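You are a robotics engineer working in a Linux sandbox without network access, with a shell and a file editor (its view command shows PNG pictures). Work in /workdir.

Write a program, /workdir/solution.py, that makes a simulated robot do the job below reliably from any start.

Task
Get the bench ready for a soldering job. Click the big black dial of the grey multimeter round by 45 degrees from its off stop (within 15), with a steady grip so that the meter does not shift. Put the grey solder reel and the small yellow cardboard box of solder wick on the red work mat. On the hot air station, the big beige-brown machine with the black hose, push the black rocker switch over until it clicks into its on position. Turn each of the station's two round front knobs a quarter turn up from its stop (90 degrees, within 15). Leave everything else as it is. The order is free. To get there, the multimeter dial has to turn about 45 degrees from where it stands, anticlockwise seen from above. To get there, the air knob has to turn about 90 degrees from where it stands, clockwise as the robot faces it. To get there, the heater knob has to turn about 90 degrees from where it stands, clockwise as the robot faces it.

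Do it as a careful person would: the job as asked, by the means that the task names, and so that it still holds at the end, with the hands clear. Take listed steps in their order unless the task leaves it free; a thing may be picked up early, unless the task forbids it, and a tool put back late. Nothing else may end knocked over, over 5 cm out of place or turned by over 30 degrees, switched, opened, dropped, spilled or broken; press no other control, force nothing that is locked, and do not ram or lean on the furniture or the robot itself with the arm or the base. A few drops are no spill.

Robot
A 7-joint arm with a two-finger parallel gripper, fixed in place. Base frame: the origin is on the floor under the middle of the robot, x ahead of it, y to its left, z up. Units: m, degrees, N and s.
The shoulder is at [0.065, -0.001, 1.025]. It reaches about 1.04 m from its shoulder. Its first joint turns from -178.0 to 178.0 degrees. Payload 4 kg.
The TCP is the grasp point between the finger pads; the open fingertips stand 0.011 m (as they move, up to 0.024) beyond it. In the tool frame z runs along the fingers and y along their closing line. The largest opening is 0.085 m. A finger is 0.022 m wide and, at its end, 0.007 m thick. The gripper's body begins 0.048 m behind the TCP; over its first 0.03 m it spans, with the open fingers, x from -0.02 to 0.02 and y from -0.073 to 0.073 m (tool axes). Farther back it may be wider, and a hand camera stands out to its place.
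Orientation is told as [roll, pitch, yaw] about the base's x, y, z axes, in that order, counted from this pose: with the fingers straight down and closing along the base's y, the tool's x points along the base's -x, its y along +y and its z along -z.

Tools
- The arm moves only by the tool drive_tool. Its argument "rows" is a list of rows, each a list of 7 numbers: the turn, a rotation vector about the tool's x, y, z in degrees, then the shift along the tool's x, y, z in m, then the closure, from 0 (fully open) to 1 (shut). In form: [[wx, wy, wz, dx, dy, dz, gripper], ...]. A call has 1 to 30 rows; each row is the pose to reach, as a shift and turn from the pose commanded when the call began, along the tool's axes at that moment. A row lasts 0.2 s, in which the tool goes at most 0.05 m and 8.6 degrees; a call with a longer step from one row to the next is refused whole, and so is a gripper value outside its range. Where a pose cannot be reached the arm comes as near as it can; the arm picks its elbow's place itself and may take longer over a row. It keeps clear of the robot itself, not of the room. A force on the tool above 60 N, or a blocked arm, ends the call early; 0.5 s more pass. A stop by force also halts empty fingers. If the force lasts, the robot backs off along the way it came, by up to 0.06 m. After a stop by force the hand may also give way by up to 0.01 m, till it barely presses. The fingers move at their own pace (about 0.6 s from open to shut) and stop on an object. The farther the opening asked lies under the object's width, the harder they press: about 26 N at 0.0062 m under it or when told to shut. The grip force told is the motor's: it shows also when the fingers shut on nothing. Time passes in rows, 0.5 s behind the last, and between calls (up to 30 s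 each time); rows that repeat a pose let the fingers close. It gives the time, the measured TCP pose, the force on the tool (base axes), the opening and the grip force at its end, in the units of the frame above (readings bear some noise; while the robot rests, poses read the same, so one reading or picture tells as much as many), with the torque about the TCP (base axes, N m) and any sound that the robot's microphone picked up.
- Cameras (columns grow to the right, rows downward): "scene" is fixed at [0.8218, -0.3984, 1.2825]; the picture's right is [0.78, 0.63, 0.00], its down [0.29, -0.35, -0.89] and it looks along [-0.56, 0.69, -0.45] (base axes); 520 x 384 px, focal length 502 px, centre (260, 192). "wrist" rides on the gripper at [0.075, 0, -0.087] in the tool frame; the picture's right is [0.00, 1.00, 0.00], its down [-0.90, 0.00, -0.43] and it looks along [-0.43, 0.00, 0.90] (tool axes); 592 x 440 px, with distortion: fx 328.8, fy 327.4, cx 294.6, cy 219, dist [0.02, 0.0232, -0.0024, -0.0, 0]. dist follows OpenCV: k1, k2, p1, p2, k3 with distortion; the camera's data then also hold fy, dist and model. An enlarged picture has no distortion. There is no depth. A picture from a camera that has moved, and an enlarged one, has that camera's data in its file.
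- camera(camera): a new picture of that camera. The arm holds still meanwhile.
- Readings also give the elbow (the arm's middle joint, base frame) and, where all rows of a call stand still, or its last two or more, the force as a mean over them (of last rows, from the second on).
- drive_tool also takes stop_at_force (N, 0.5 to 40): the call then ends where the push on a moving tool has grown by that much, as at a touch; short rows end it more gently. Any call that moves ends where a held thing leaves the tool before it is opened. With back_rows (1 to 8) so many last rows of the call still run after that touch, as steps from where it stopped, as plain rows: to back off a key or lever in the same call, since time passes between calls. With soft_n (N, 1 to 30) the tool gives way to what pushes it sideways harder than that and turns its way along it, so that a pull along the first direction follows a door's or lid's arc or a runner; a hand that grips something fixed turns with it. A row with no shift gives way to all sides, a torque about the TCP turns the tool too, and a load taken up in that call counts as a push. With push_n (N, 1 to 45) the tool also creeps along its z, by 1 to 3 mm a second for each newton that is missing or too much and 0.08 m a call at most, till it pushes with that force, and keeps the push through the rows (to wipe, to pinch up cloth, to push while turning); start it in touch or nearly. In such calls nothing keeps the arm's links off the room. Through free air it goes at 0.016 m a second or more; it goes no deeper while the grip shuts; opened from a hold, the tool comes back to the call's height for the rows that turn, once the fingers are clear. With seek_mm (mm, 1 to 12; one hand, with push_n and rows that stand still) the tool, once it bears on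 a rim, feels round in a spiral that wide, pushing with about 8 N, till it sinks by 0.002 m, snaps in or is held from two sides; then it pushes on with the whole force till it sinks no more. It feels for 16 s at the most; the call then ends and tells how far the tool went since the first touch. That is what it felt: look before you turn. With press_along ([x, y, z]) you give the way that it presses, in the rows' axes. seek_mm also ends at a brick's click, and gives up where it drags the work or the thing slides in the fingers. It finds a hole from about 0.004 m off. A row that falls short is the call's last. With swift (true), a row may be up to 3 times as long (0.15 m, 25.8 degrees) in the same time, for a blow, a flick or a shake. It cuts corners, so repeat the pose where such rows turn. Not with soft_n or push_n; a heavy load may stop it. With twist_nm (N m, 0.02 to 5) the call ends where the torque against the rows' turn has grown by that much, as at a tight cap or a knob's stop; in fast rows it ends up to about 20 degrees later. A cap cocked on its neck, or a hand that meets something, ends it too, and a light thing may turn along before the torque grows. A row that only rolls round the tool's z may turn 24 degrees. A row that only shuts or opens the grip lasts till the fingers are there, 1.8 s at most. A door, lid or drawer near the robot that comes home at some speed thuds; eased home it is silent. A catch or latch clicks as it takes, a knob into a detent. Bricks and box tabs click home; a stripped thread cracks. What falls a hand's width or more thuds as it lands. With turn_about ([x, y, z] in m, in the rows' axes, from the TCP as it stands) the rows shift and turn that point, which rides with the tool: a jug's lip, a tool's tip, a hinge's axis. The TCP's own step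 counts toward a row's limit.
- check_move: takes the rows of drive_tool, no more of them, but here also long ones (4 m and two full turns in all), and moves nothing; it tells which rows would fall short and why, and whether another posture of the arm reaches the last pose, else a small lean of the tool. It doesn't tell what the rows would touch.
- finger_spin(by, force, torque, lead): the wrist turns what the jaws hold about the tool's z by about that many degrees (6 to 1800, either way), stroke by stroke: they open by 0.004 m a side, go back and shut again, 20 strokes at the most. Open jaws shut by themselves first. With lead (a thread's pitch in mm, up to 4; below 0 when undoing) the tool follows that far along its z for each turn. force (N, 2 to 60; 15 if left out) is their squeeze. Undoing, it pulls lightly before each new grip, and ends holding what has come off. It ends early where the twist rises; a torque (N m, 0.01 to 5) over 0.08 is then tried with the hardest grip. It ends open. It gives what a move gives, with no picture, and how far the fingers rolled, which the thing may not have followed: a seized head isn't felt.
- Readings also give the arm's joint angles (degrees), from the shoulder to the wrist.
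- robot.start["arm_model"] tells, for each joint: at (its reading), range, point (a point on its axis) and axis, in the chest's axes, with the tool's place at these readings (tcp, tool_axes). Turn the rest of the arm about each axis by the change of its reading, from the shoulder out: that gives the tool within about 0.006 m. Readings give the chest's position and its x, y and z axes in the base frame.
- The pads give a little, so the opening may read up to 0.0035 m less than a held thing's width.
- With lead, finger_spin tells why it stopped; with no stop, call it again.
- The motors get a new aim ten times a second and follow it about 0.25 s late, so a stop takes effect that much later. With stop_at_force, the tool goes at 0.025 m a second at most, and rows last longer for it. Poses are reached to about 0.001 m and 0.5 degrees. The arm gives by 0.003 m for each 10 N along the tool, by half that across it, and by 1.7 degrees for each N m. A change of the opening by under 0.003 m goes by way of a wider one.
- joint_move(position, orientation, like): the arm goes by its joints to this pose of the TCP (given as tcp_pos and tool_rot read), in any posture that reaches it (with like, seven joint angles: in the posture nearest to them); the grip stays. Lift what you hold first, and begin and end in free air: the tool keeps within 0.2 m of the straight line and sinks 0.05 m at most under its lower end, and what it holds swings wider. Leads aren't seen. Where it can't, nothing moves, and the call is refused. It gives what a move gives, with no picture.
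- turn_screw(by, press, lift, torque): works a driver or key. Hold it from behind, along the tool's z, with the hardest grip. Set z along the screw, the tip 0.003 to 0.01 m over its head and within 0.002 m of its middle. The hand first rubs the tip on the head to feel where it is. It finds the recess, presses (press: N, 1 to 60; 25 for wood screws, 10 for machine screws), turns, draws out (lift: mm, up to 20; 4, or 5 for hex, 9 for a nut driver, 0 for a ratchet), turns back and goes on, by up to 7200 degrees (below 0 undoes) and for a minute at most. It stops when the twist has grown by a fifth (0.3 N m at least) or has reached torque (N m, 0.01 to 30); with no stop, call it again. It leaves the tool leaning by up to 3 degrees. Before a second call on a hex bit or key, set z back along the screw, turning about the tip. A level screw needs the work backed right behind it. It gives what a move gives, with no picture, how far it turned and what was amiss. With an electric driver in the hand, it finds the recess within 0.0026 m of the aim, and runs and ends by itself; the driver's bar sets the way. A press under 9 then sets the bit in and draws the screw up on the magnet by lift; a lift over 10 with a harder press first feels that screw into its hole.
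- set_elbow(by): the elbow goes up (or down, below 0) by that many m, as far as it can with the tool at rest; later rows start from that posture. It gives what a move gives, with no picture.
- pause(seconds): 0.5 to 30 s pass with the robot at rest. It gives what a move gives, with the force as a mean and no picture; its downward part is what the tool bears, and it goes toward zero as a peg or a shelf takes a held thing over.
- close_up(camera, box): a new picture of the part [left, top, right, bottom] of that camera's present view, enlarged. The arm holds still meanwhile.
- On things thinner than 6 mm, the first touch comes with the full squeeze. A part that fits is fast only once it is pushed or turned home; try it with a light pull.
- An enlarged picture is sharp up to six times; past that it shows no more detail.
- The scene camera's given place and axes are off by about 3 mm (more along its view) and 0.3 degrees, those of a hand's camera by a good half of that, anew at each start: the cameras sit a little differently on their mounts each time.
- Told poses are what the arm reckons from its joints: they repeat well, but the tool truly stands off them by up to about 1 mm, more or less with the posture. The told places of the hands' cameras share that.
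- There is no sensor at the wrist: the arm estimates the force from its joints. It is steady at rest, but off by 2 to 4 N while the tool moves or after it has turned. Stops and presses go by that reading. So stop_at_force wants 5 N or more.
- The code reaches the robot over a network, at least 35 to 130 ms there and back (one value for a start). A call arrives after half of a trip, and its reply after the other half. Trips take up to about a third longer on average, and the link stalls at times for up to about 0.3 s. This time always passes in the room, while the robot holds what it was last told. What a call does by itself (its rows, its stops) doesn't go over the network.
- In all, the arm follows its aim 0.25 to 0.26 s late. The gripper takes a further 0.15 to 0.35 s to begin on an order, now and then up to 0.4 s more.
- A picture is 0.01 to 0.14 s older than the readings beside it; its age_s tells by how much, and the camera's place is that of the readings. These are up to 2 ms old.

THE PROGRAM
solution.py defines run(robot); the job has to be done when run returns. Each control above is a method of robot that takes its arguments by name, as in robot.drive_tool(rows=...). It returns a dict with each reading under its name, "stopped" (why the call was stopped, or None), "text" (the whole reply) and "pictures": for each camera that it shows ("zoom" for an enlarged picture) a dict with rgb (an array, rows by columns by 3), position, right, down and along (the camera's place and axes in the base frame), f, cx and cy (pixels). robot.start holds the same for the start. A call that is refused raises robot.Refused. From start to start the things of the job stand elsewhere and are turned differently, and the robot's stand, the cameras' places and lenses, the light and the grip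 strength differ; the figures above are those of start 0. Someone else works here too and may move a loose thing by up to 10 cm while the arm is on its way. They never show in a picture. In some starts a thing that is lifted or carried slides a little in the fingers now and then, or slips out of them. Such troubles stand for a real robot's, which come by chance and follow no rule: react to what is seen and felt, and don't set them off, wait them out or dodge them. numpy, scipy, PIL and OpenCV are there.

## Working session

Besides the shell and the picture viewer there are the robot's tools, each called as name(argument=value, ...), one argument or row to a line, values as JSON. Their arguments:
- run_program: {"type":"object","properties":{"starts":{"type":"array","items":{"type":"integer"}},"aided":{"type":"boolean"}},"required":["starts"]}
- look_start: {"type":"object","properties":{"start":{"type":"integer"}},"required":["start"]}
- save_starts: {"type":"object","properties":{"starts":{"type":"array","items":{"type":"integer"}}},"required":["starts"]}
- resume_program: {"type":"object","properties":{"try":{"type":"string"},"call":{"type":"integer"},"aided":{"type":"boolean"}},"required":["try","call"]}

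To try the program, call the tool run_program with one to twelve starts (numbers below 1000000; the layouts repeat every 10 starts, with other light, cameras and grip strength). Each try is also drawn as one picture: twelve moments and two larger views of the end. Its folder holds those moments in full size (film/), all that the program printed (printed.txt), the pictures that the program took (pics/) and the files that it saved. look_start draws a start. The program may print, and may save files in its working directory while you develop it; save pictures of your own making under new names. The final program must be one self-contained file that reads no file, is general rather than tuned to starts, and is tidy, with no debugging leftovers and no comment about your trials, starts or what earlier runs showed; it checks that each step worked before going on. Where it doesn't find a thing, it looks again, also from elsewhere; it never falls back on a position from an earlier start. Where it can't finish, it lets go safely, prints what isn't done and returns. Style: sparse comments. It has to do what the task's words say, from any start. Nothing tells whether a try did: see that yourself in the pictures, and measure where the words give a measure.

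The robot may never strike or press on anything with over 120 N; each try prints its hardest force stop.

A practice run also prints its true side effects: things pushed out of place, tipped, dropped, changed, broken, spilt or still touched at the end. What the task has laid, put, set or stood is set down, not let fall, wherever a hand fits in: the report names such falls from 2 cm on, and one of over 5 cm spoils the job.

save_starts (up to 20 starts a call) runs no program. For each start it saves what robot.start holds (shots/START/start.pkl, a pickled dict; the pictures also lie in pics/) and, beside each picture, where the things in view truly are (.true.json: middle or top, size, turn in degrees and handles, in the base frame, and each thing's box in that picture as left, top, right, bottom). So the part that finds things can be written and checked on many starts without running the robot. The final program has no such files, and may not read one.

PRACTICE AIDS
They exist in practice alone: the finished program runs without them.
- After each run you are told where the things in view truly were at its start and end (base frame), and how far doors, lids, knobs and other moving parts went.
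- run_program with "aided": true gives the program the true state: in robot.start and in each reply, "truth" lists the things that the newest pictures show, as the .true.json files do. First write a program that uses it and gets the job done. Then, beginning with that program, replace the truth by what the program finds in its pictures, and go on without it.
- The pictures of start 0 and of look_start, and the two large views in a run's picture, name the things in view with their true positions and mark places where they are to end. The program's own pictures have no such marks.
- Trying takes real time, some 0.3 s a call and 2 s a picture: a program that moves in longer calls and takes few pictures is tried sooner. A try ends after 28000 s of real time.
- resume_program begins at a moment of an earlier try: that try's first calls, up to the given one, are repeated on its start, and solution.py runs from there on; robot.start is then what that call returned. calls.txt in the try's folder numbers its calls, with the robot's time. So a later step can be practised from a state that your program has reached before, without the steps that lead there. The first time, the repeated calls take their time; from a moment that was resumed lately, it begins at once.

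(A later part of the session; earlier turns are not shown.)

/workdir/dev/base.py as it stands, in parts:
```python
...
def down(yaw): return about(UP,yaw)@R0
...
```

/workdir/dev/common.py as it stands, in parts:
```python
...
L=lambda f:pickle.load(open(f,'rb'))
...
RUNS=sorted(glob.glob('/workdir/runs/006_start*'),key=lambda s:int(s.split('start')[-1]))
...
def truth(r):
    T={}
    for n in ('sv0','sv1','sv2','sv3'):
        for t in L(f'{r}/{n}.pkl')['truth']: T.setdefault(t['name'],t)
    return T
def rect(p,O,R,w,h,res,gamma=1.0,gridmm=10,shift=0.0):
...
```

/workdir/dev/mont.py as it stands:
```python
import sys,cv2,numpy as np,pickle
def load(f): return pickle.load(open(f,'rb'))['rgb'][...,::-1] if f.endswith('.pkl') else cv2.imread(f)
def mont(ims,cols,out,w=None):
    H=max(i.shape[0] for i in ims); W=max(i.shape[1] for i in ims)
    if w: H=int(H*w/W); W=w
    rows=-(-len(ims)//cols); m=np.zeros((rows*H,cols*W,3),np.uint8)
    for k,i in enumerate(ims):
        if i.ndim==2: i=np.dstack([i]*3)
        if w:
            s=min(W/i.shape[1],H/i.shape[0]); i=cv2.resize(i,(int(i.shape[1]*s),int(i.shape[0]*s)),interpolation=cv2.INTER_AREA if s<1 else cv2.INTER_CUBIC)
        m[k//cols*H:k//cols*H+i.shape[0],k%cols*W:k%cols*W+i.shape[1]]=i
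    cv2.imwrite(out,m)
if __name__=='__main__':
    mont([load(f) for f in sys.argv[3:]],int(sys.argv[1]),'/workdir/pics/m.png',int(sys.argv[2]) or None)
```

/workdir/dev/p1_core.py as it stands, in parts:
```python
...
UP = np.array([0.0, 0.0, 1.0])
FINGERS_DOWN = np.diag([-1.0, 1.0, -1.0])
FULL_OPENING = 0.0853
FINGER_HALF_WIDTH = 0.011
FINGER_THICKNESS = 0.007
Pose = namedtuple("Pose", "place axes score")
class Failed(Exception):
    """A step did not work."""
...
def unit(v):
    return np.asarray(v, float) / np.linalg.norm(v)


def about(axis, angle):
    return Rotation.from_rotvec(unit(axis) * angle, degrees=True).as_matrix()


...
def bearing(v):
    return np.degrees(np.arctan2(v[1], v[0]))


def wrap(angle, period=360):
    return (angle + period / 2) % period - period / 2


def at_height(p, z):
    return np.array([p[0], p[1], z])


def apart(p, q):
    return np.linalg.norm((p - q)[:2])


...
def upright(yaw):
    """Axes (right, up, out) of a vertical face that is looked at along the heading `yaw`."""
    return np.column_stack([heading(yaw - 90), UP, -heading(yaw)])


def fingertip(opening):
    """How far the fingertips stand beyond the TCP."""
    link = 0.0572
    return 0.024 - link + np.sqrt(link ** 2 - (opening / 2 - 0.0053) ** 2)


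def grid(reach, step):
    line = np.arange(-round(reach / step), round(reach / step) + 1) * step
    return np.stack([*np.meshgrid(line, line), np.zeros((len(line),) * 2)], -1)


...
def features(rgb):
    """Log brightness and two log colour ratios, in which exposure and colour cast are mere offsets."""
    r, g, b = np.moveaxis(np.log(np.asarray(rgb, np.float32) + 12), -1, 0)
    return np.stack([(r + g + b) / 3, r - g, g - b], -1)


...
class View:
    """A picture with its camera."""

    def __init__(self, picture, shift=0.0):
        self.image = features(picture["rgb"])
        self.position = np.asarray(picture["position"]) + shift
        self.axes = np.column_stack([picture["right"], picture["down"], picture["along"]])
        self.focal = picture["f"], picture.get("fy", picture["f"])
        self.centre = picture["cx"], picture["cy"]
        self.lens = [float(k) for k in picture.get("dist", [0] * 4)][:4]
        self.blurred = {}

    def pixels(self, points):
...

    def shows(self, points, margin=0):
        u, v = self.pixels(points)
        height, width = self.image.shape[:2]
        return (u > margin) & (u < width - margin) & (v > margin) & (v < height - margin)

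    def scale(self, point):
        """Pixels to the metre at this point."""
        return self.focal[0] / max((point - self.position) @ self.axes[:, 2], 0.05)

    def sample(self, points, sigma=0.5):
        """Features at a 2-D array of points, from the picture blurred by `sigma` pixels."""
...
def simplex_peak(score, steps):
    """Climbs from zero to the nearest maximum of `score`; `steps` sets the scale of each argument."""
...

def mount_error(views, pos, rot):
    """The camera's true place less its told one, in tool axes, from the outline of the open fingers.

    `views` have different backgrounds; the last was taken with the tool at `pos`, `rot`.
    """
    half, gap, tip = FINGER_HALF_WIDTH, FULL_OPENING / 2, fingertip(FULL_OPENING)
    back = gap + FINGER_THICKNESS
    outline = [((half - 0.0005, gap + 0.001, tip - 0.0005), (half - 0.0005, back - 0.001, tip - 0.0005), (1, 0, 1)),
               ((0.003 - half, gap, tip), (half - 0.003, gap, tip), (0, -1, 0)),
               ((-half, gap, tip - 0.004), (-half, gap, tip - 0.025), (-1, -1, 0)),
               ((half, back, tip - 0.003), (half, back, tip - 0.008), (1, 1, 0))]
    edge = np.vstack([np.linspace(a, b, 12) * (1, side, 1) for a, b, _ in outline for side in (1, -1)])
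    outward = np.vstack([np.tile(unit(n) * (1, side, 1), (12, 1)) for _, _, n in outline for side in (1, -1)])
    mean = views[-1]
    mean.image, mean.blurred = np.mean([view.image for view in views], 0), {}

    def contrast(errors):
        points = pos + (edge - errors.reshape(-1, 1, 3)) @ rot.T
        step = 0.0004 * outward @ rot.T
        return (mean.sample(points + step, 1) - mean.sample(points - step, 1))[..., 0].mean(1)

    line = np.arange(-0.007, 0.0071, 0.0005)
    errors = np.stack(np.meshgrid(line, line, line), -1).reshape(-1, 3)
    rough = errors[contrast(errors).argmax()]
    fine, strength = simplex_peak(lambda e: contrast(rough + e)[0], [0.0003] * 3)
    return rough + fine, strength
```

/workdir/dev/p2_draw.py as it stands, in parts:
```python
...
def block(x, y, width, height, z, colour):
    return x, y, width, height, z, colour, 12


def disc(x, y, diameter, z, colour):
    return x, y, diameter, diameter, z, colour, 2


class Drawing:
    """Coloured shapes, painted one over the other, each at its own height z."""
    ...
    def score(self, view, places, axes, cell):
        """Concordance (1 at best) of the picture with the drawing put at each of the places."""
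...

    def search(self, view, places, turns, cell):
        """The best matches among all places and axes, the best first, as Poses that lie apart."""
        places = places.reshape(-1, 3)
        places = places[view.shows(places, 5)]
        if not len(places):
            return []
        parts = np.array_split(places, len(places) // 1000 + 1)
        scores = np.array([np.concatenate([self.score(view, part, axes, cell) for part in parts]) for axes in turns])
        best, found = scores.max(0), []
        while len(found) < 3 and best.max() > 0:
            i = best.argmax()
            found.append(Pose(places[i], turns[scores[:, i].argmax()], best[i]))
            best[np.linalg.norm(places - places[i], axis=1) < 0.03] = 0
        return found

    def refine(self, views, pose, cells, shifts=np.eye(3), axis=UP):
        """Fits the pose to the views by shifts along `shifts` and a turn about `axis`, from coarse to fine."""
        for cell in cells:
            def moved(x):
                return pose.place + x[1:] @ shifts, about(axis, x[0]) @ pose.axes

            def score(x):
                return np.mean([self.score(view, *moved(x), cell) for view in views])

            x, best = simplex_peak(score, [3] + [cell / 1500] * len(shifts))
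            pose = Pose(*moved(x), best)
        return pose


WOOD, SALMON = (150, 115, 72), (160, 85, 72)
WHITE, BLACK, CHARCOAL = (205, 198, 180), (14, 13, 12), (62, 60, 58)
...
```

View /workdir/pics/m.png

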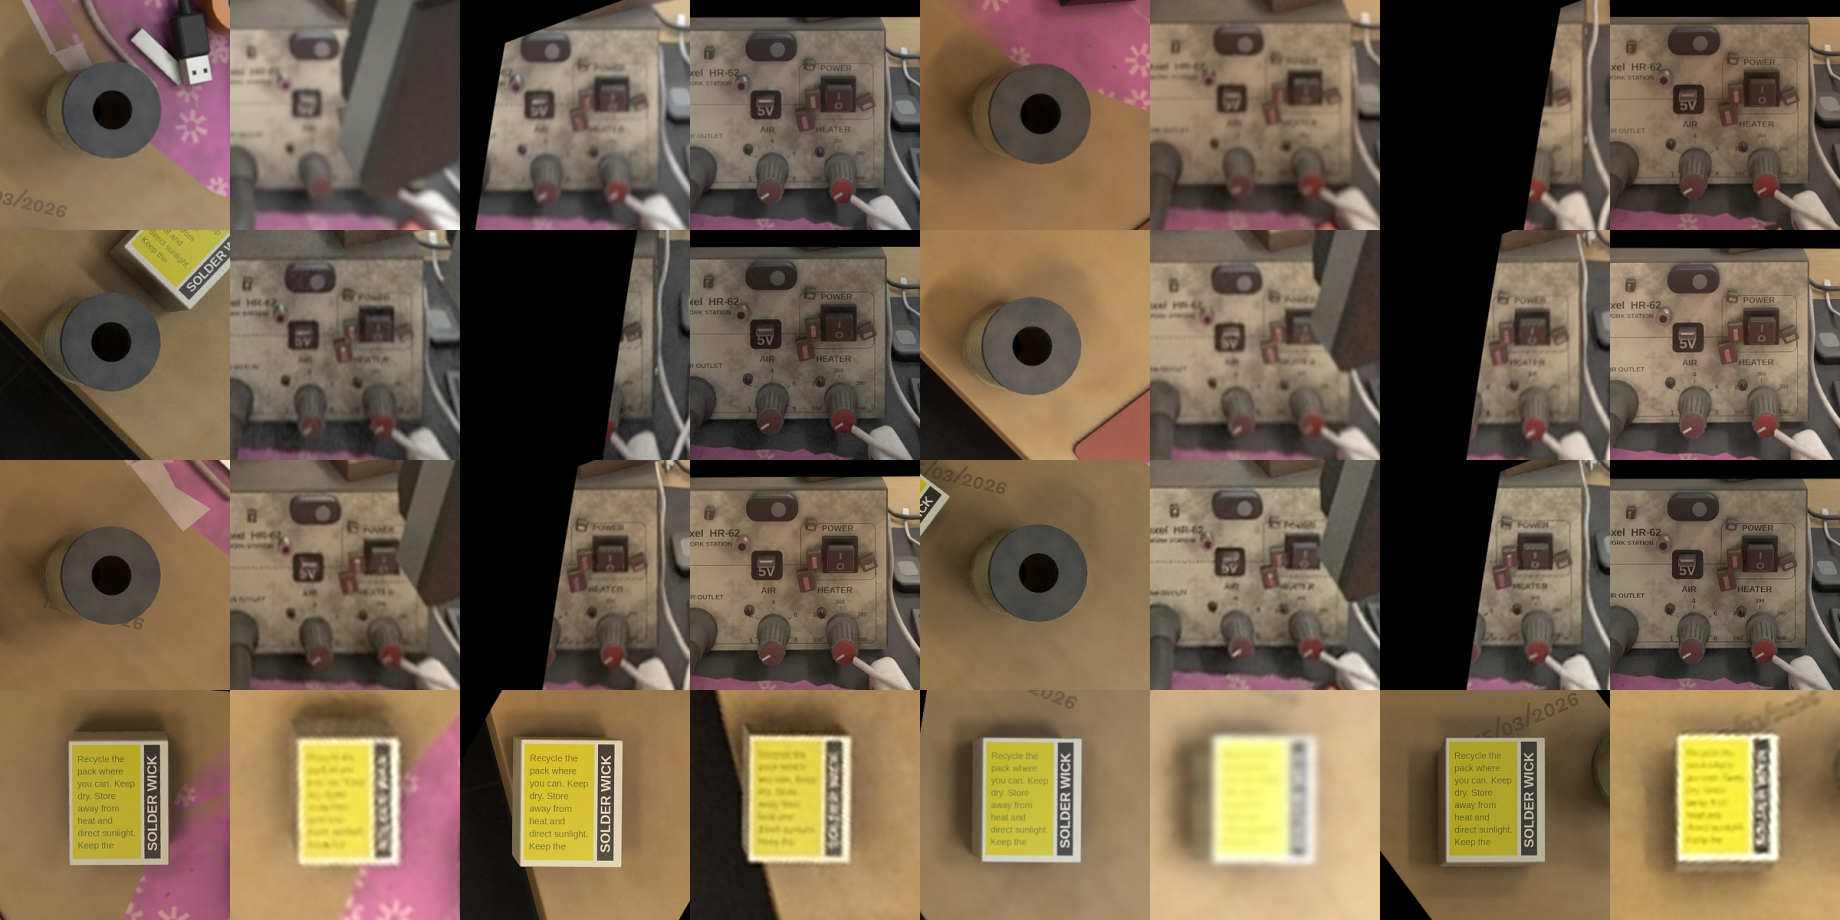

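```bash
cd /workdir/dev && python3 - <<'E'
s=open('p2_draw.py').read()
a=s.index('    def search('); b=s.index('    def refine(')
s=s[:a]+'''    def search(self, views, places, turns, cell):
        """The best few matches among all places and axes; each place is judged in the view that shows it best."""
        places = places.reshape(-1, 3)
        offside = np.array([view.offside(places) for view in views])
        chosen = np.where(offside.min(0) < 1, offside.argmin(0), -1)
        scores = np.zeros((len(turns), len(places)))
        for k, view in enumerate(views):
            own = np.flatnonzero(chosen == k)
            for first in range(0, len(own), 500):
                part = own[first:first + 500]
                scores[:, part] = [self.score(view, places[part], axes, cell) for axes in turns]
        best, found = scores.max(0), []
        while len(found) < 5 and best.max() > 0:
            i = best.argmax()
            rough = Pose(places[i], turns[scores[:, i].argmax()], best[i])
            found.append(self.refine([views[chosen[i]]], rough, [cell / 2], LEVEL))
            best[np.linalg.norm(places - places[i], axis=1) < 0.03] = 0
        return sorted(found, key=lambda pose: -pose.score)

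'''+s[b:]
open('p2_draw.py','w').write(s)
s=open('p1_core.py').read()
s=s.replace('FINGERS_DOWN =','LEVEL = np.eye(3)[:2]\nFINGERS_DOWN =',1)
a=s.index('    def shows('); b=s.index('    def scale(')
s=s[:a]+'''    def offside(self, points):
        """0 in the middle of the picture's free part, over 1 outside the picture."""
        u, v = self.pixels(points)
        height, width = self.image.shape[:2]
        return np.where(np.abs(2 * u / width - 1) < 0.98, np.abs(v / height - 0.36) / np.where(v < 0.36 * height, 0.36, 0.64), 9)

'''+s[b:]
open('p1_core.py','w').write(s)
E
cat > t4.py <<'E'
from common import *
def reel(d): return Drawing(disc(0, 0, d, 0, WOOD), disc(0, 0, 39, 0, (74, 70, 68)), disc(0, 0, 15.5, 0, BLACK))
def box(m): return Drawing(block(0, 0, 40+m, 50+m, 0, WOOD), block(0, 0, 40, 50, 0, WHITE),block(-4.7, 0.5, 27.5, 45.5, 0, (180, 160, 40)), block(13.5, 0.5, 6.5, 45.5, 0, (85, 80, 75)))
for r in RUNS:
    T=truth(r); vs=[View(L(f'{r}/sv{i}.pkl')) for i in range(4)]
    area=grid(0.55,0.005)+[0.4,0.25,0]
    out=[]
    for name,D,z,turns,cell,tp in [(f'reel{d}',reel(d),.797,[np.eye(3)],5,T['solder reel']['centre']) for d in (38,44,48)]+[(f'box{m}',box(m),.778,[about(UP,a) for a in range(0,360,30)],6,T['yellow solder wick box']['centre']) for m in (0,6)]:
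        t=time.time(); f=D.search(vs,area+z*UP,turns,cell)
        good=[x.score for x in f if apart(x.place,np.array(tp))<.02]+[0]; bad=[x.score for x in f if apart(x.place,np.array(tp))>=.02]
        out.append(f"{name} {max(good):.2f}/{max(bad):.2f}")
    print(r[-7:],*out,sep=' | ',flush=True)
E
python3 t4.py
```

```text
_start0 | reel38 0.92/0.64 | reel44 0.92/0.59 | reel48 0.91/0.54 | box0 0.86/0.72 | box6 0.86/0.74
_start1 | reel38 0.87/0.75 | reel44 0.78/0.68 | reel48 0.67/0.60 | box0 0.59/0.71 | box6 0.61/0.71
_start2 | reel38 0.90/0.72 | reel44 0.89/0.66 | reel48 0.88/0.58 | box0 0.96/0.71 | box6 0.95/0.70
_start3 | reel38 0.92/0.70 | reel44 0.90/0.65 | reel48 0.86/0.58 | box0 0.96/0.72 | box6 0.96/0.73
_start4 | reel38 0.91/0.64 | reel44 0.90/0.61 | reel48 0.88/0.56 | box0 0.95/0.73 | box6 0.94/0.74
_start5 | reel38 0.91/0.71 | reel44 0.90/0.66 | reel48 0.89/0.59 | box0 0.96/0.66 | box6 0.96/0.67
_start6 | reel38 0.89/0.63 | reel44 0.83/0.59 | reel48 0.75/0.54 | box0 0.96/0.73 | box6 0.96/0.75
_start7 | reel38 0.89/0.68 | reel44 0.88/0.62 | reel48 0.86/0.56 | box0 0.95/0.60 | box6 0.94/0.62
_start8 | reel38 0.92/0.67 | reel44 0.90/0.60 | reel48 0.82/0.52 | box0 0.96/0.70 | box6 0.94/0.70
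_start9 | reel38 0.90/0.62 | reel44 0.89/0.61 | reel48 0.88/0.56 | box0 0.88/0.74 | box6 0.85/0.75
start11 | reel38 0.89/0.76 | reel44 0.81/0.71 | reel48 0.71/0.64 | box0 0.69/0.72 | box6 0.70/0.73
start13 | reel38 0.92/0.66 | reel44 0.90/0.63 | reel48 0.88/0.58 | box0 0.96/0.72 | box6 0.96/0.73
```

```bash
cd /workdir/dev && python3 - <<'E'
s=open('p1_core.py').read()
a=s.index('    def offside('); b=s.index('    def scale(')
s=s[:a]+'''    def offside(self, points):
        """How far points lie from the middle of the part above the fingers: 1 at its rim, inf out of the picture."""
        u, v = self.pixels(points)
        u, v = u / self.image.shape[1], v / self.image.shape[0]
        inside = (np.abs(u - 0.5) < 0.49) & (np.abs(v - 0.5) < 0.49)
        return np.where(inside, np.abs(v / 0.29 - 1), np.inf)

    def aim(self, z):
        """Where the camera's axis meets the height z."""
        return self.position + self.axes[:, 2] * (z - self.position[2]) / self.axes[2, 2]

'''+s[b:]
s=s.replace('''    def __init__(self, picture, shift=0.0):
        self.image = features(picture["rgb"])
        self.position = np.asarray(picture["position"]) + shift
''','''    def __init__(self, picture, shift=0.0):
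        self.image = features(picture["rgb"])
        self.position = np.asarray(picture["position"]) + shift
''')
a=s.index('def mount_error(')
s=s[:a]+'''def best_views(views, points):
    """For each point, the index of the view that shows it best, or -1."""
    offside = np.array([view.offside(points) for view in views])
    return np.where(np.isfinite(offside.min(0)), offside.argmin(0), -1)


def bench_height(views):
    """The height of the plane on which neighbouring views agree best."""
    def discord(z):
        misfits = []
        for first, second in zip(views, views[1:]):
            points = first.aim(z) + grid(1, 0.01) * (first.position[2] - z)
            shared = (first.offside(points) < 1) & (second.offside(points) < 1)
            if shared.any():
                change = (first.sample(points, 1) - second.sample(points, 1))[shared]
                misfits.append(np.linalg.norm((change - np.median(change, 0))[:, 1:], axis=1))
        return np.minimum(np.concatenate(misfits), 0.2).mean() if misfits else np.inf

    rough = min(np.arange(0.55, 0.92, 0.01), key=discord)
    return min(rough + np.arange(-0.01, 0.0101, 0.001), key=discord)


def mount_error(view, pos, rot):
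    """The camera's true place less its told one, in tool axes, from the outline of the open fingers."""
    half, gap, tip = FINGER_HALF_WIDTH, FULL_OPENING / 2, fingertip(FULL_OPENING)
    back = gap + FINGER_THICKNESS
    outline = [((half, gap + 0.001, tip), (half, back - 0.001, tip), (1, 0, 1)),
               ((0.003 - half, gap, tip), (half - 0.003, gap, tip), (0, -1, 0)),
               ((-half, gap, tip - 0.004), (-half, gap, tip - 0.025), (-1, -1, 0))]
    edge = np.vstack([np.linspace(a, b, 12) * (1, side, 1) for a, b, _ in outline for side in (1, -1)])
    outward = np.vstack([np.tile(unit(n) * (1, side, 1), (12, 1)) for _, _, n in outline for side in (1, -1)])

    def contrast(errors):
        points = pos + (edge - errors.reshape(-1, 1, 3)) @ rot.T
        step = 0.0005 * outward @ rot.T
        return (view.sample(points + step, 1) - view.sample(points - step, 1)).sum(2).mean(1)

    line = np.arange(-0.007, 0.0071, 0.0005)
    errors = np.stack(np.meshgrid(line, line, line), -1).reshape(-1, 3)
    rough = errors[contrast(errors).argmax()]
    fine, strength = simplex_peak(lambda e: contrast(rough + e)[0], [0.0003] * 3)
    return rough + fine, strength
'''
open('p1_core.py','w').write(s)
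s=open('p2_draw.py').read()
s=s.replace('''        offside = np.array([view.offside(places) for view in views])
        chosen = np.where(offside.min(0) < 1, offside.argmin(0), -1)
''','''        chosen = best_views(views, places)
''')
a=s.index('WOOD, SALMON')
s=s[:a].rstrip()+'''

    def turn(self, view, place, axes, cell):
        """How far the drawing stands turned anticlockwise about its own z, and how well it then matches."""
        places = place + grid(0.0015, 0.0005) @ axes.T
        scores = [self.score(view, places, axes @ about(UP, angle), cell).max() for angle in range(360)]
        return int(np.argmax(scores)), max(scores)


WOOD, SALMON = (150, 115, 72), (160, 85, 72)
WHITE, BLACK, CHARCOAL, ORANGE = (205, 198, 180), (14, 13, 12), (62, 60, 58), (230, 115, 55)
BEIGE, KNOB_GREY, PLASTIC = (85, 67, 49), (45, 40, 33), (28, 20, 17)

# height: of the drawing's origin over the bench; cell: the grain of the search; least: the score that confirms it.
Thing = namedtuple("Thing", "name drawing height turns cell least size", defaults=[None])

REEL = Thing("solder reel",
             Drawing(disc(0, 0, 41, 0, WOOD), disc(0, 0, 39, 0, (74, 70, 68)), disc(0, 0, 15.5, 0, BLACK)),
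             0.037, [np.eye(3)], 5, 0.7, (0.039, 0.039))
WICK = Thing("solder wick box",
             Drawing(block(0, 0, 43, 53, 0, WOOD), block(0, 0, 40, 50, 0, WHITE),
                     block(-4.7, 0.5, 27.5, 45.5, 0, (180, 160, 40)), block(13.5, 0.5, 6.5, 45.5, 0, (85, 80, 75))),
             0.018, [about(UP, yaw) for yaw in range(0, 360, 30)], 6, 0.7, (0.040, 0.050))

# The meter's face, from the middle of the dial's disc, with x towards the off stop.
METER = Thing("multimeter",
              Drawing(block(15, 0, 128, 72, -4, (50, 50, 48)), block(15, 0, 120, 61, -3, (120, 127, 117)),
                      disc(0, 0, 37, 0, CHARCOAL), block(54.5, 0, 28, 47, -2, (220, 205, 165)),
                      block(29, 20, 8.5, 10, 1, ORANGE), block(29, -20, 8.5, 10, 1, ORANGE),
                      block(-40, -20, 20, 10, 5, (150, 60, 62)), block(-40, 0, 20, 10, 5, CHARCOAL)),
              0.040, [about(UP, yaw) for yaw in range(0, 360, 20)], 10, 0.6)
DIAL_BAR = Drawing(block(0, 0, 34, 6, 9, CHARCOAL), block(13, 0, 7, 1.5, 9, (230, 228, 220)))
BAR_WIDTH = 0.008

# The station's front, from where the heater knob's axis meets it, with x to the right, y up and z out.
# strokes: the range of the hand's roll in which it keeps clear of what lies beside the knob.
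Knob = namedtuple("Knob", "name place colour strokes")
AIR = Knob("air knob", np.array([-0.0535, 0, 0]), (70, 36, 30), (-15, 15))
HEATER = Knob("heater knob", np.zeros(3), (105, 30, 22), (-37, -14))
KNOB_LENGTH, KNOB_WIDTH = 0.021, 0.019
ROCKER_TOP = np.array([-0.0015, 0.065, 0.010])
LAMPS = np.array([[-0.016, 0.0145, 0.002], [-0.0735, 0.015, 0.002]])
STATION = Thing("hot air station",
                Drawing(block(-27, 48, 122, 122, 0, BEIGE), block(-54.5, 98, 41, 21, 3, PLASTIC),
                        block(-59, 51.5, 24, 23, 1, PLASTIC), block(-1.5, 59, 28, 26, 3, PLASTIC),
                        disc(0, 0, 26, 2, KNOB_GREY), disc(-53.5, 0, 26, 2, KNOB_GREY),
                        disc(0, 0, 16, 21, HEATER.colour), disc(-53.5, 0, 16, 21, AIR.colour)),
                0.024, [upright(yaw) for yaw in range(-60, 121, 15)], 10, 0.5)


def cap_of(knob):
    return Drawing(disc(0, 0, 19.5, 0, KNOB_GREY), disc(0, 0, 16, 0, knob.colour),
                   block(0, 4, 1.4, 6.5, 0, (140, 120, 105)))


class Mat:
    """The bare part of the red mat; `room` is each point's distance from its rim."""

    STEP = 0.003

    def __init__(self, views, z):
        self.points = grid(0.9, self.STEP) + z * UP
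        chosen = best_views(views, self.points)
        top = np.zeros((*chosen.shape, 2), np.float32)
        for k, view in enumerate(views):
            top[chosen == k] = view.sample(self.points, 1)[chosen == k, 1:]
        self.colour = features(SALMON)[1:]
        for tolerance in (0.22, 0.13):
            alike = np.linalg.norm(top - self.colour, axis=2) < tolerance
            self.room = cv2.distanceTransform(np.uint8(alike), cv2.DIST_L2, 5) * self.STEP
            self.colour = np.median(top[self.room >= 0.7 * self.room.max()], 0)
        self.middle = self.points.reshape(-1, 3)[self.room.argmax()]

    def room_at(self, place):
        return self.room.ravel()[np.linalg.norm((self.points - place)[..., :2], axis=2).argmin()]

    def spots(self, spacing=0.08):
        """Two places that far apart, both as far from the rim as can be."""
        roomy = self.room > 0.03
        points, room = self.points[roomy], self.room[roomy]
        gaps = np.linalg.norm(points[:, None] - points, axis=2)
        worth = np.where(gaps > spacing, np.minimum.outer(room, room) + 0.1 * np.add.outer(room, room), 0)
        if not worth.any():
            raise Failed("no room on the mat")
        return [points[i] for i in np.unravel_index(worth.argmax(), worth.shape)]
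'''
open('p2_draw.py','w').write(s)
E
cat > t6.py <<'E'
from common import *
for r in RUNS:
    T=truth(r); vs=[View(L(f'{r}/sv{i}.pkl')) for i in range(4)]
    t=time.time(); z=bench_height(vs); t1=time.time()-t; m=Mat(vs,z); c=np.array(T['red work mat']['top']); Q=about(UP,-45)
    sp=m.spots()
    d=np.array(T['multimeter dial']['pivot']); h=np.array(T['heater knob']['pivot'])
    dv=[View(L(f'{r}/d{i}.pkl')) for i in range(2)]; sv=[View(L(f'{r}/st{i}.pkl')) for i in range(3)]
    p=METER.drawing.refine(dv,Pose(d+.003,about(UP,43),0),(4,1.5)); a=DIAL_BAR.turn(dv[0],p.place,p.axes,.5)
    q=STATION.drawing.refine(sv,Pose(h+.003,upright(52),0),(4,1.5))
    ks=[cap_of(k).turn(sv[1],q.place+q.axes@(k.place+KNOB_LENGTH*UP),q.axes,.5) for k in (AIR,HEATER)]
    print(r[-7:],f'z {z:.3f} {t1:.1f}s room {m.room.max():.3f}',[(np.round((s-c)@Q*1000)[:2].astype(int).tolist(),int(m.room_at(s)*1000)) for s in sp],
      '| dial',np.round((p.place-d)@about(UP,40)*1000,1),f'{bearing(p.axes[:,0]):.1f} {p.score:.2f} {a[0]} {a[1]:.2f}','| st',np.round((q.place-h)@upright(48.6)*1000,1),f'{bearing(-q.axes[:,2]):.1f} {q.score:.2f}',[(k[0],round(float(k[1]),2)) for k in ks],flush=True)
E
python3 t6.py
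```

```text
_start0 z 0.761 1.3s room 0.076 [([-1, -12], 56), ([-66, 37], 58)] | dial [-0.4  2.5 -3. ] 39.3 0.75 0 0.79 | st [-2.5 -3.9 -3.6] 51.5 0.65 [(124, 0.69), (127, 0.75)]
_start1 z 0.767 1.4s room 0.075 [([-1, -13], 56), ([-69, 30], 58)] | dial [-0.   3.3 -4.2] 39.1 0.73 1 0.74 | st [-2.8 -3.6 -3.8] 51.3 0.62 [(122, 0.64), (130, 0.73)]
_start2 z 0.767 1.0s room 0.076 [([-1, -12], 56), ([-66, 37], 56)] | dial [ 1.9  0.9 -3.3] 39.2 0.75 0 0.77 | st [-1.5 -2.8 -4.2] 51.1 0.61 [(116, 0.67), (131, 0.76)]
_start3 z 0.770 1.4s room 0.074 [([-6, -11], 55), ([-69, 40], 55)] | dial [-1.4 -1.2  0.2] 39.3 0.74 0 0.75 | st [-0.1 -3.3 -5.4] 51.9 0.63 [(122, 0.65), (125, 0.68)]
_start4 z 0.763 1.3s room 0.076 [([3, -16], 56), ([-63, 33], 60)] | dial [ 1.1 -0.5 -2.2] 39.2 0.75 0 0.80 | st [-0.3 -1.8 -3.9] 51.6 0.59 [(122, 0.66), (125, 0.74)]
_start5 z 0.771 1.4s room 0.074 [([-5, -16], 56), ([-69, 35], 56)] | dial [-1.1  2.1 -1.2] 39.0 0.74 0 0.71 | st [-1.8 -2.8 -2.9] 51.6 0.63 [(122, 0.7), (130, 0.75)]
_start6 z 0.770 1.6s room 0.075 [([1, -14], 56), ([-64, 35], 57)] | dial [-0.   1.   2.8] 39.1 0.74 0 0.77 | st [-0.4  1.  -3.1] 50.9 0.56 [(123, 0.67), (127, 0.72)]
_start7 z 0.768 1.5s room 0.074 [([-1, -16], 56), ([-66, 33], 58)] | dial [-1.9  0.7 -1.9] 39.4 0.73 0 0.69 | st [-0.7 -4.  -2.5] 51.7 0.62 [(120, 0.71), (124, 0.73)]
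_start8 z 0.766 1.4s room 0.075 [([-6, -13], 55), ([-71, 36], 56)] | dial [-0.2  1.6  0.2] 39.4 0.75 0 0.78 | st [-2.8 -2.5 -4.7] 51.4 0.60 [(125, 0.63), (127, 0.69)]
_start9 z 0.769 1.4s room 0.074 [([-8, -13], 56), ([-71, 37], 58)] | dial [-0.9 -0.5  2.8] 39.1 0.74 0 0.73 | st [-0.1 -2.5 -3.7] 51.3 0.62 [(119, 0.65), (132, 0.7)]
start11 z 0.773 1.4s room 0.075 [([-4, -15], 56), ([-71, 28], 57)] | dial [-1.5  1.8  0. ] 39.1 0.73 0 0.74 | st [-1.8 -3.2 -4.7] 51.6 0.63 [(121, 0.65), (125, 0.71)]
start13 z 0.764 1.2s room 0.075 [([3, -16], 55), ([-63, 33], 58)] | dial [ 0.   0.1 -1.1] 39.1 0.75 0 0.81 | st [ 1.  -1.4 -3.6] 51.2 0.59 [(121, 0.66), (127, 0.74)]
```

```bash
cd /workdir/dev && cat > t7.py <<'E'
from common import *
ims=[]
for r in RUNS[:3]:
    T=truth(r); vs=[View(L(f'{r}/sv{i}.pkl')) for i in range(4)]
    m=Mat(vs,.765); c=np.array(T['red work mat']['top']); Q=about(UP,-45)
    im=rect(L(f'{r}/sv1.pkl'),c,Q,.4,.3,7e-4,1,50)
    px=lambda p:(int(((p-c)@Q[:,0]+.2)/7e-4),int((.15-(p-c)@Q[:,1])/7e-4))
    for p in m.points[(m.room>0)&(m.room<.004)]: cv2.circle(im,px(p),1,(255,255,0),-1)
    for p in m.points[(m.room>0.04)&(m.room<.043)]: cv2.circle(im,px(p),1,(255,0,0),-1)
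    cv2.rectangle(im,px(c+Q@[-.11,-.065,0]),px(c+Q@[.11,.065,0]),(0,255,255),1)
    cv2.circle(im,px(m.points[m.room>.03].mean(0)),4,(255,255,255),-1)
    ims.append(im)
mont(ims,3,'/workdir/pics/m.png')
E
python3 t7.py
```

```text
(no output)
```

View /workdir/pics/m.png

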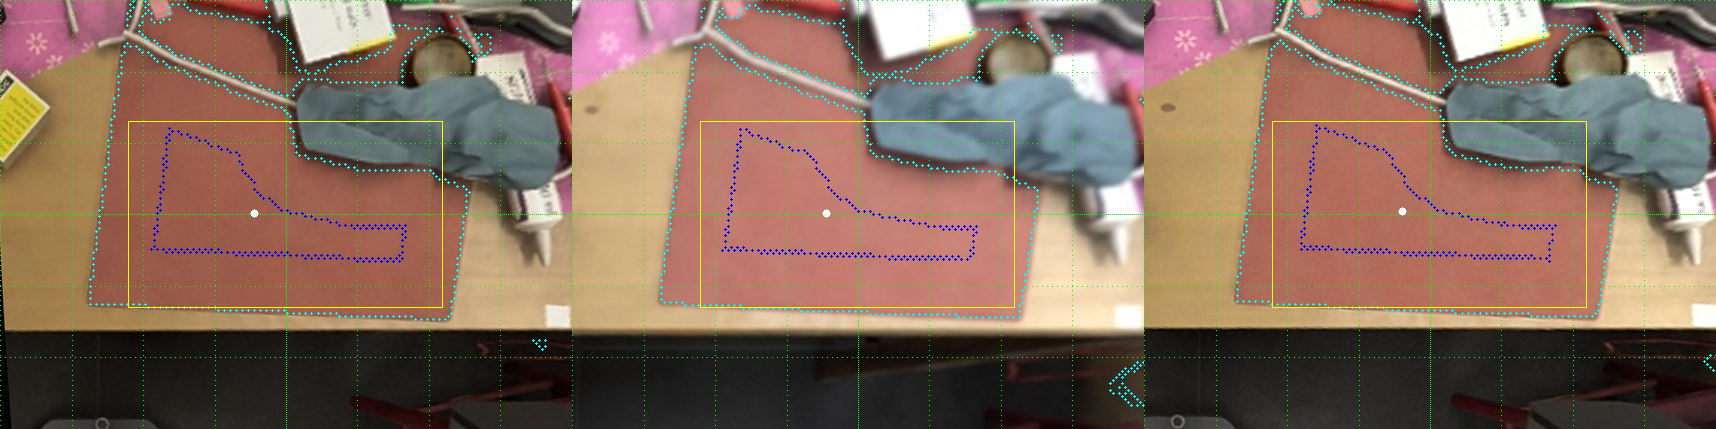

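```bash
cd /workdir/dev && python3 - <<'E'
s=open('p2_draw.py').read()
a=s.index('    def spots(')
s=s[:a]+'''    def spots(self):
        """Two places side by side in the middle of the bare part, the tighter one first."""
        roomy = self.points[self.room > 0.03]
        along = np.linalg.eigh(np.cov(roomy.T))[1][:, -1]
        return sorted((roomy.mean(0) + side * 0.04 * along for side in (-1, 1)), key=self.room_at)
'''
open('p2_draw.py','w').write(s)
E
cat > p3_arm.py <<'E'


# ---------------------------------------------------------------- arm

class Arm:
    """The robot's moves and pictures, in the base frame."""

    def __init__(self, robot):
        self.robot = robot
        self.closure = 0.0
        self.note(robot.start)
        self.safe_height = self.pos[2]
        self.base = np.array(robot.start["arm_model"][0]["point"]) * (1, 1, 0)
        self.first_view, self.first_pos, self.first_rot = View(robot.start["pictures"]["wrist"]), self.pos, self.rot
        self.mount_error = np.zeros(3)

    def note(self, reply):
        self.pos = np.array(reply["tcp_pos"], float)
        self.rot = Rotation.from_euler("xyz", reply["tool_rot"], degrees=True).as_matrix() @ FINGERS_DOWN
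        self.opening = reply["opening"]
        return reply

    def azimuth(self, place):
        return bearing(place - self.base)

    def wrist_roll(self, place, yaw):
        """The last joint's angle with the fingers down over `place`; at ±180 the camera is on the robot's side."""
        return wrap(yaw - self.azimuth(place) - 180)

    def follow(self, poses, **options):
        """Drives through the poses, one to a row; returns the last reply."""
        for first in range(0, len(poses), 30):
            rows = [[*Rotation.from_matrix(self.rot.T @ rot).as_rotvec(degrees=True).tolist(),
                     *(self.rot.T @ (pos - self.pos)).tolist(), self.closure] for pos, rot in poses[first:first + 30]]
            reply = self.note(self.robot.drive_tool(rows=rows, **options))
            if reply["stopped"]:
                break
        return reply

    def line(self, pos, rot, step):
        turn = Rotation.from_matrix(self.rot.T @ rot).as_rotvec()
        count = int(max(np.linalg.norm(pos - self.pos) / step, np.degrees(np.linalg.norm(turn)) / 7)) + 1
        return [(self.pos + share * (pos - self.pos), self.rot @ Rotation.from_rotvec(share * turn).as_matrix())
                for share in np.arange(1, count + 1) / count]

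    def move(self, pos, rot=None, step=0.035):
        reply = self.follow(self.line(pos, self.rot if rot is None else rot, step))
        if reply["stopped"] or np.linalg.norm(pos - self.pos) > 0.008:
            raise Failed(f"a move fell short ({reply['stopped'] or 'out of reach'})")

    def feel(self, pos, force, step=0.004):
        """Moves slowly until something is touched; returns the reply."""
        return self.follow(self.line(pos, self.rot, step), stop_at_force=force)

    def swing(self, centre, axis, angle):
        """Turns the tool about a line."""
        count = int(abs(angle) / 3.5) + 1
        turns = [about(axis, angle * k / count) for k in range(1, count + 1)]
        reply = self.follow([(centre + turn @ (self.pos - centre), turn @ self.rot) for turn in turns])
        if reply["stopped"]:
            raise Failed(f"a turn fell short ({reply['stopped']})")

    def grip(self, width):
        self.closure = float(np.clip(1 - width / FULL_OPENING, 0, 1))
        self.follow([(self.pos, self.rot)])

    def rise(self):
        if self.pos[2] < self.safe_height - 0.01:
            self.move(at_height(self.pos, self.safe_height))

    def travel(self, pos, rot, posture=None):
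        """Up to the safe height, across by the joints, and down."""
        if posture is None:
            posture = [self.azimuth(pos), 25, 0, 85, 0, 70, self.wrist_roll(pos, bearing(-rot[:, 0]))]
        self.rise()
        reply = self.note(self.robot.joint_move(
            position=at_height(pos, max(pos[2], self.safe_height)).tolist(),
            orientation=Rotation.from_matrix(rot @ FINGERS_DOWN).as_euler("xyz", degrees=True).tolist(),
            like=[float(angle) for angle in posture]))
        if reply["stopped"]:
            raise Failed(f"a move fell short ({reply['stopped']})")
        if pos[2] < self.safe_height - 0.005:
            self.move(pos, rot)

    def facing(self, target, distance, rot):
        """The TCP's place from which the camera has `target` straight ahead at that distance."""
        ahead = self.first_view.position + distance * self.first_view.axes[:, 2]
        return target - rot @ self.first_rot.T @ (ahead - self.first_pos)

    def look(self):
        picture = self.robot.camera(camera="wrist")["pictures"]["wrist"]
        return View(picture, self.rot @ self.mount_error)

    def zoom(self, target, radius):
        point = self.first_pos + self.first_rot @ self.rot.T @ (target - self.pos)
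        size = np.array(self.first_view.image.shape[1::-1])
        half = np.minimum(max(radius * self.first_view.scale(point), 37) * np.array([4 / 3, 1]), size / 2)
        middle = np.clip(self.first_view.pixels(point), half, size - half)
        box = [int(edge) for edge in (*(middle - half), *(middle + half))]
        picture = self.robot.close_up(camera="wrist", box=box)["pictures"]["zoom"]
        return View(picture, self.rot @ self.mount_error)
E
cd /workdir; python3 - <<'E'
import pickle
s=pickle.load(open('/workdir/shots/3/start.pkl','rb'))
print(s.keys()); m=s['arm_model']; print(type(m)); print(str(m)[:900])
E
grep -n "stopped\|heard\|force" runs/005_start1/printed.txt | cut -c1-420 | grep -i "stopp\|touch" | head -8
```

```text
dict_keys(['stopped', 'text', 't', 'tcp_pos', 'tool_rot', 'contact_force', 'torque', 'opening', 'grip_force', 'joint angles', 'elbow', 'chest position', 'chest axes', 'pictures', 'arm_model'])
<class 'dict'>
{'at': [-5.78, 17.62, -43.37, 84.55, 12.08, 82.51, 142.17], 'range': [[-175.0, 175.0], [-126.0, 126.0], [-175.0, 175.0], [2.0, 145.0], [-175.0, 175.0], [-117.0, 117.0], [-175.0, 175.0]], 'point': [[0.06, 0.0, -0.1284], [0.0595, -0.0053, 0.0], [0.1222, -0.0181, 0.2005], [0.1818, -0.0195, 0.4024], [0.3415, 0.1123, 0.3769], [0.4244, 0.1768, 0.3633], [0.4245, 0.1772, 0.1959]], 'axis': [[0.0, 0.0, 1.0], [0.1006, 0.9949, 0.0], [-0.3011, 0.0305, -0.9531], [-0.5781, 0.7891, 0.2078], [-0.7836, -0.6079, 0.1284], [-0.6129, 0.7901, 0.0002], [-0.0014, -0.0014, 1.0]], 'slides': [False, False, False, False, False, False, False], 'tcp': [0.4247, 0.1774, 0.0538], 'tool_axes': [[-1.0, 0.0005, -0.0014], [0.0005, 1.0, 0.0014], [0.0014, 0.0014, -1.0]]}
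44:go err [-0.2 -0.   6.4] 83.5 [0.5301, 0.1777, 0.7884] [0.0, 0.0, 13.0] J [10.8, 45.0, -15.7, 93.5, 16.0, 43.8, 159.2] F [-1.4, -0.6, -1.0] T [-0.03, -0.19, 0.26] w 0.0387 37.0 ["stopped in row 17: the force on the tool changed by as much as was asked; the commanded pose now lies on the row's line, as far along as the tool got"]
61:go err [-0.5 -0.4  3.2] 106.8 [0.4732, 0.2339, 0.7852] [-0.1, -0.1, -80.7] J [29.4, 41.5, 0.0, 99.8, 0.0, 38.9, 69.9] F [0.4, -1.0, 1.8] T [0.23, 0.07, 0.24] w 0.0 26.5 ["stopped in row 17: the force on the tool changed by as much as was asked; the commanded pose now lies on the row's line, as far along as the tool got"]
```

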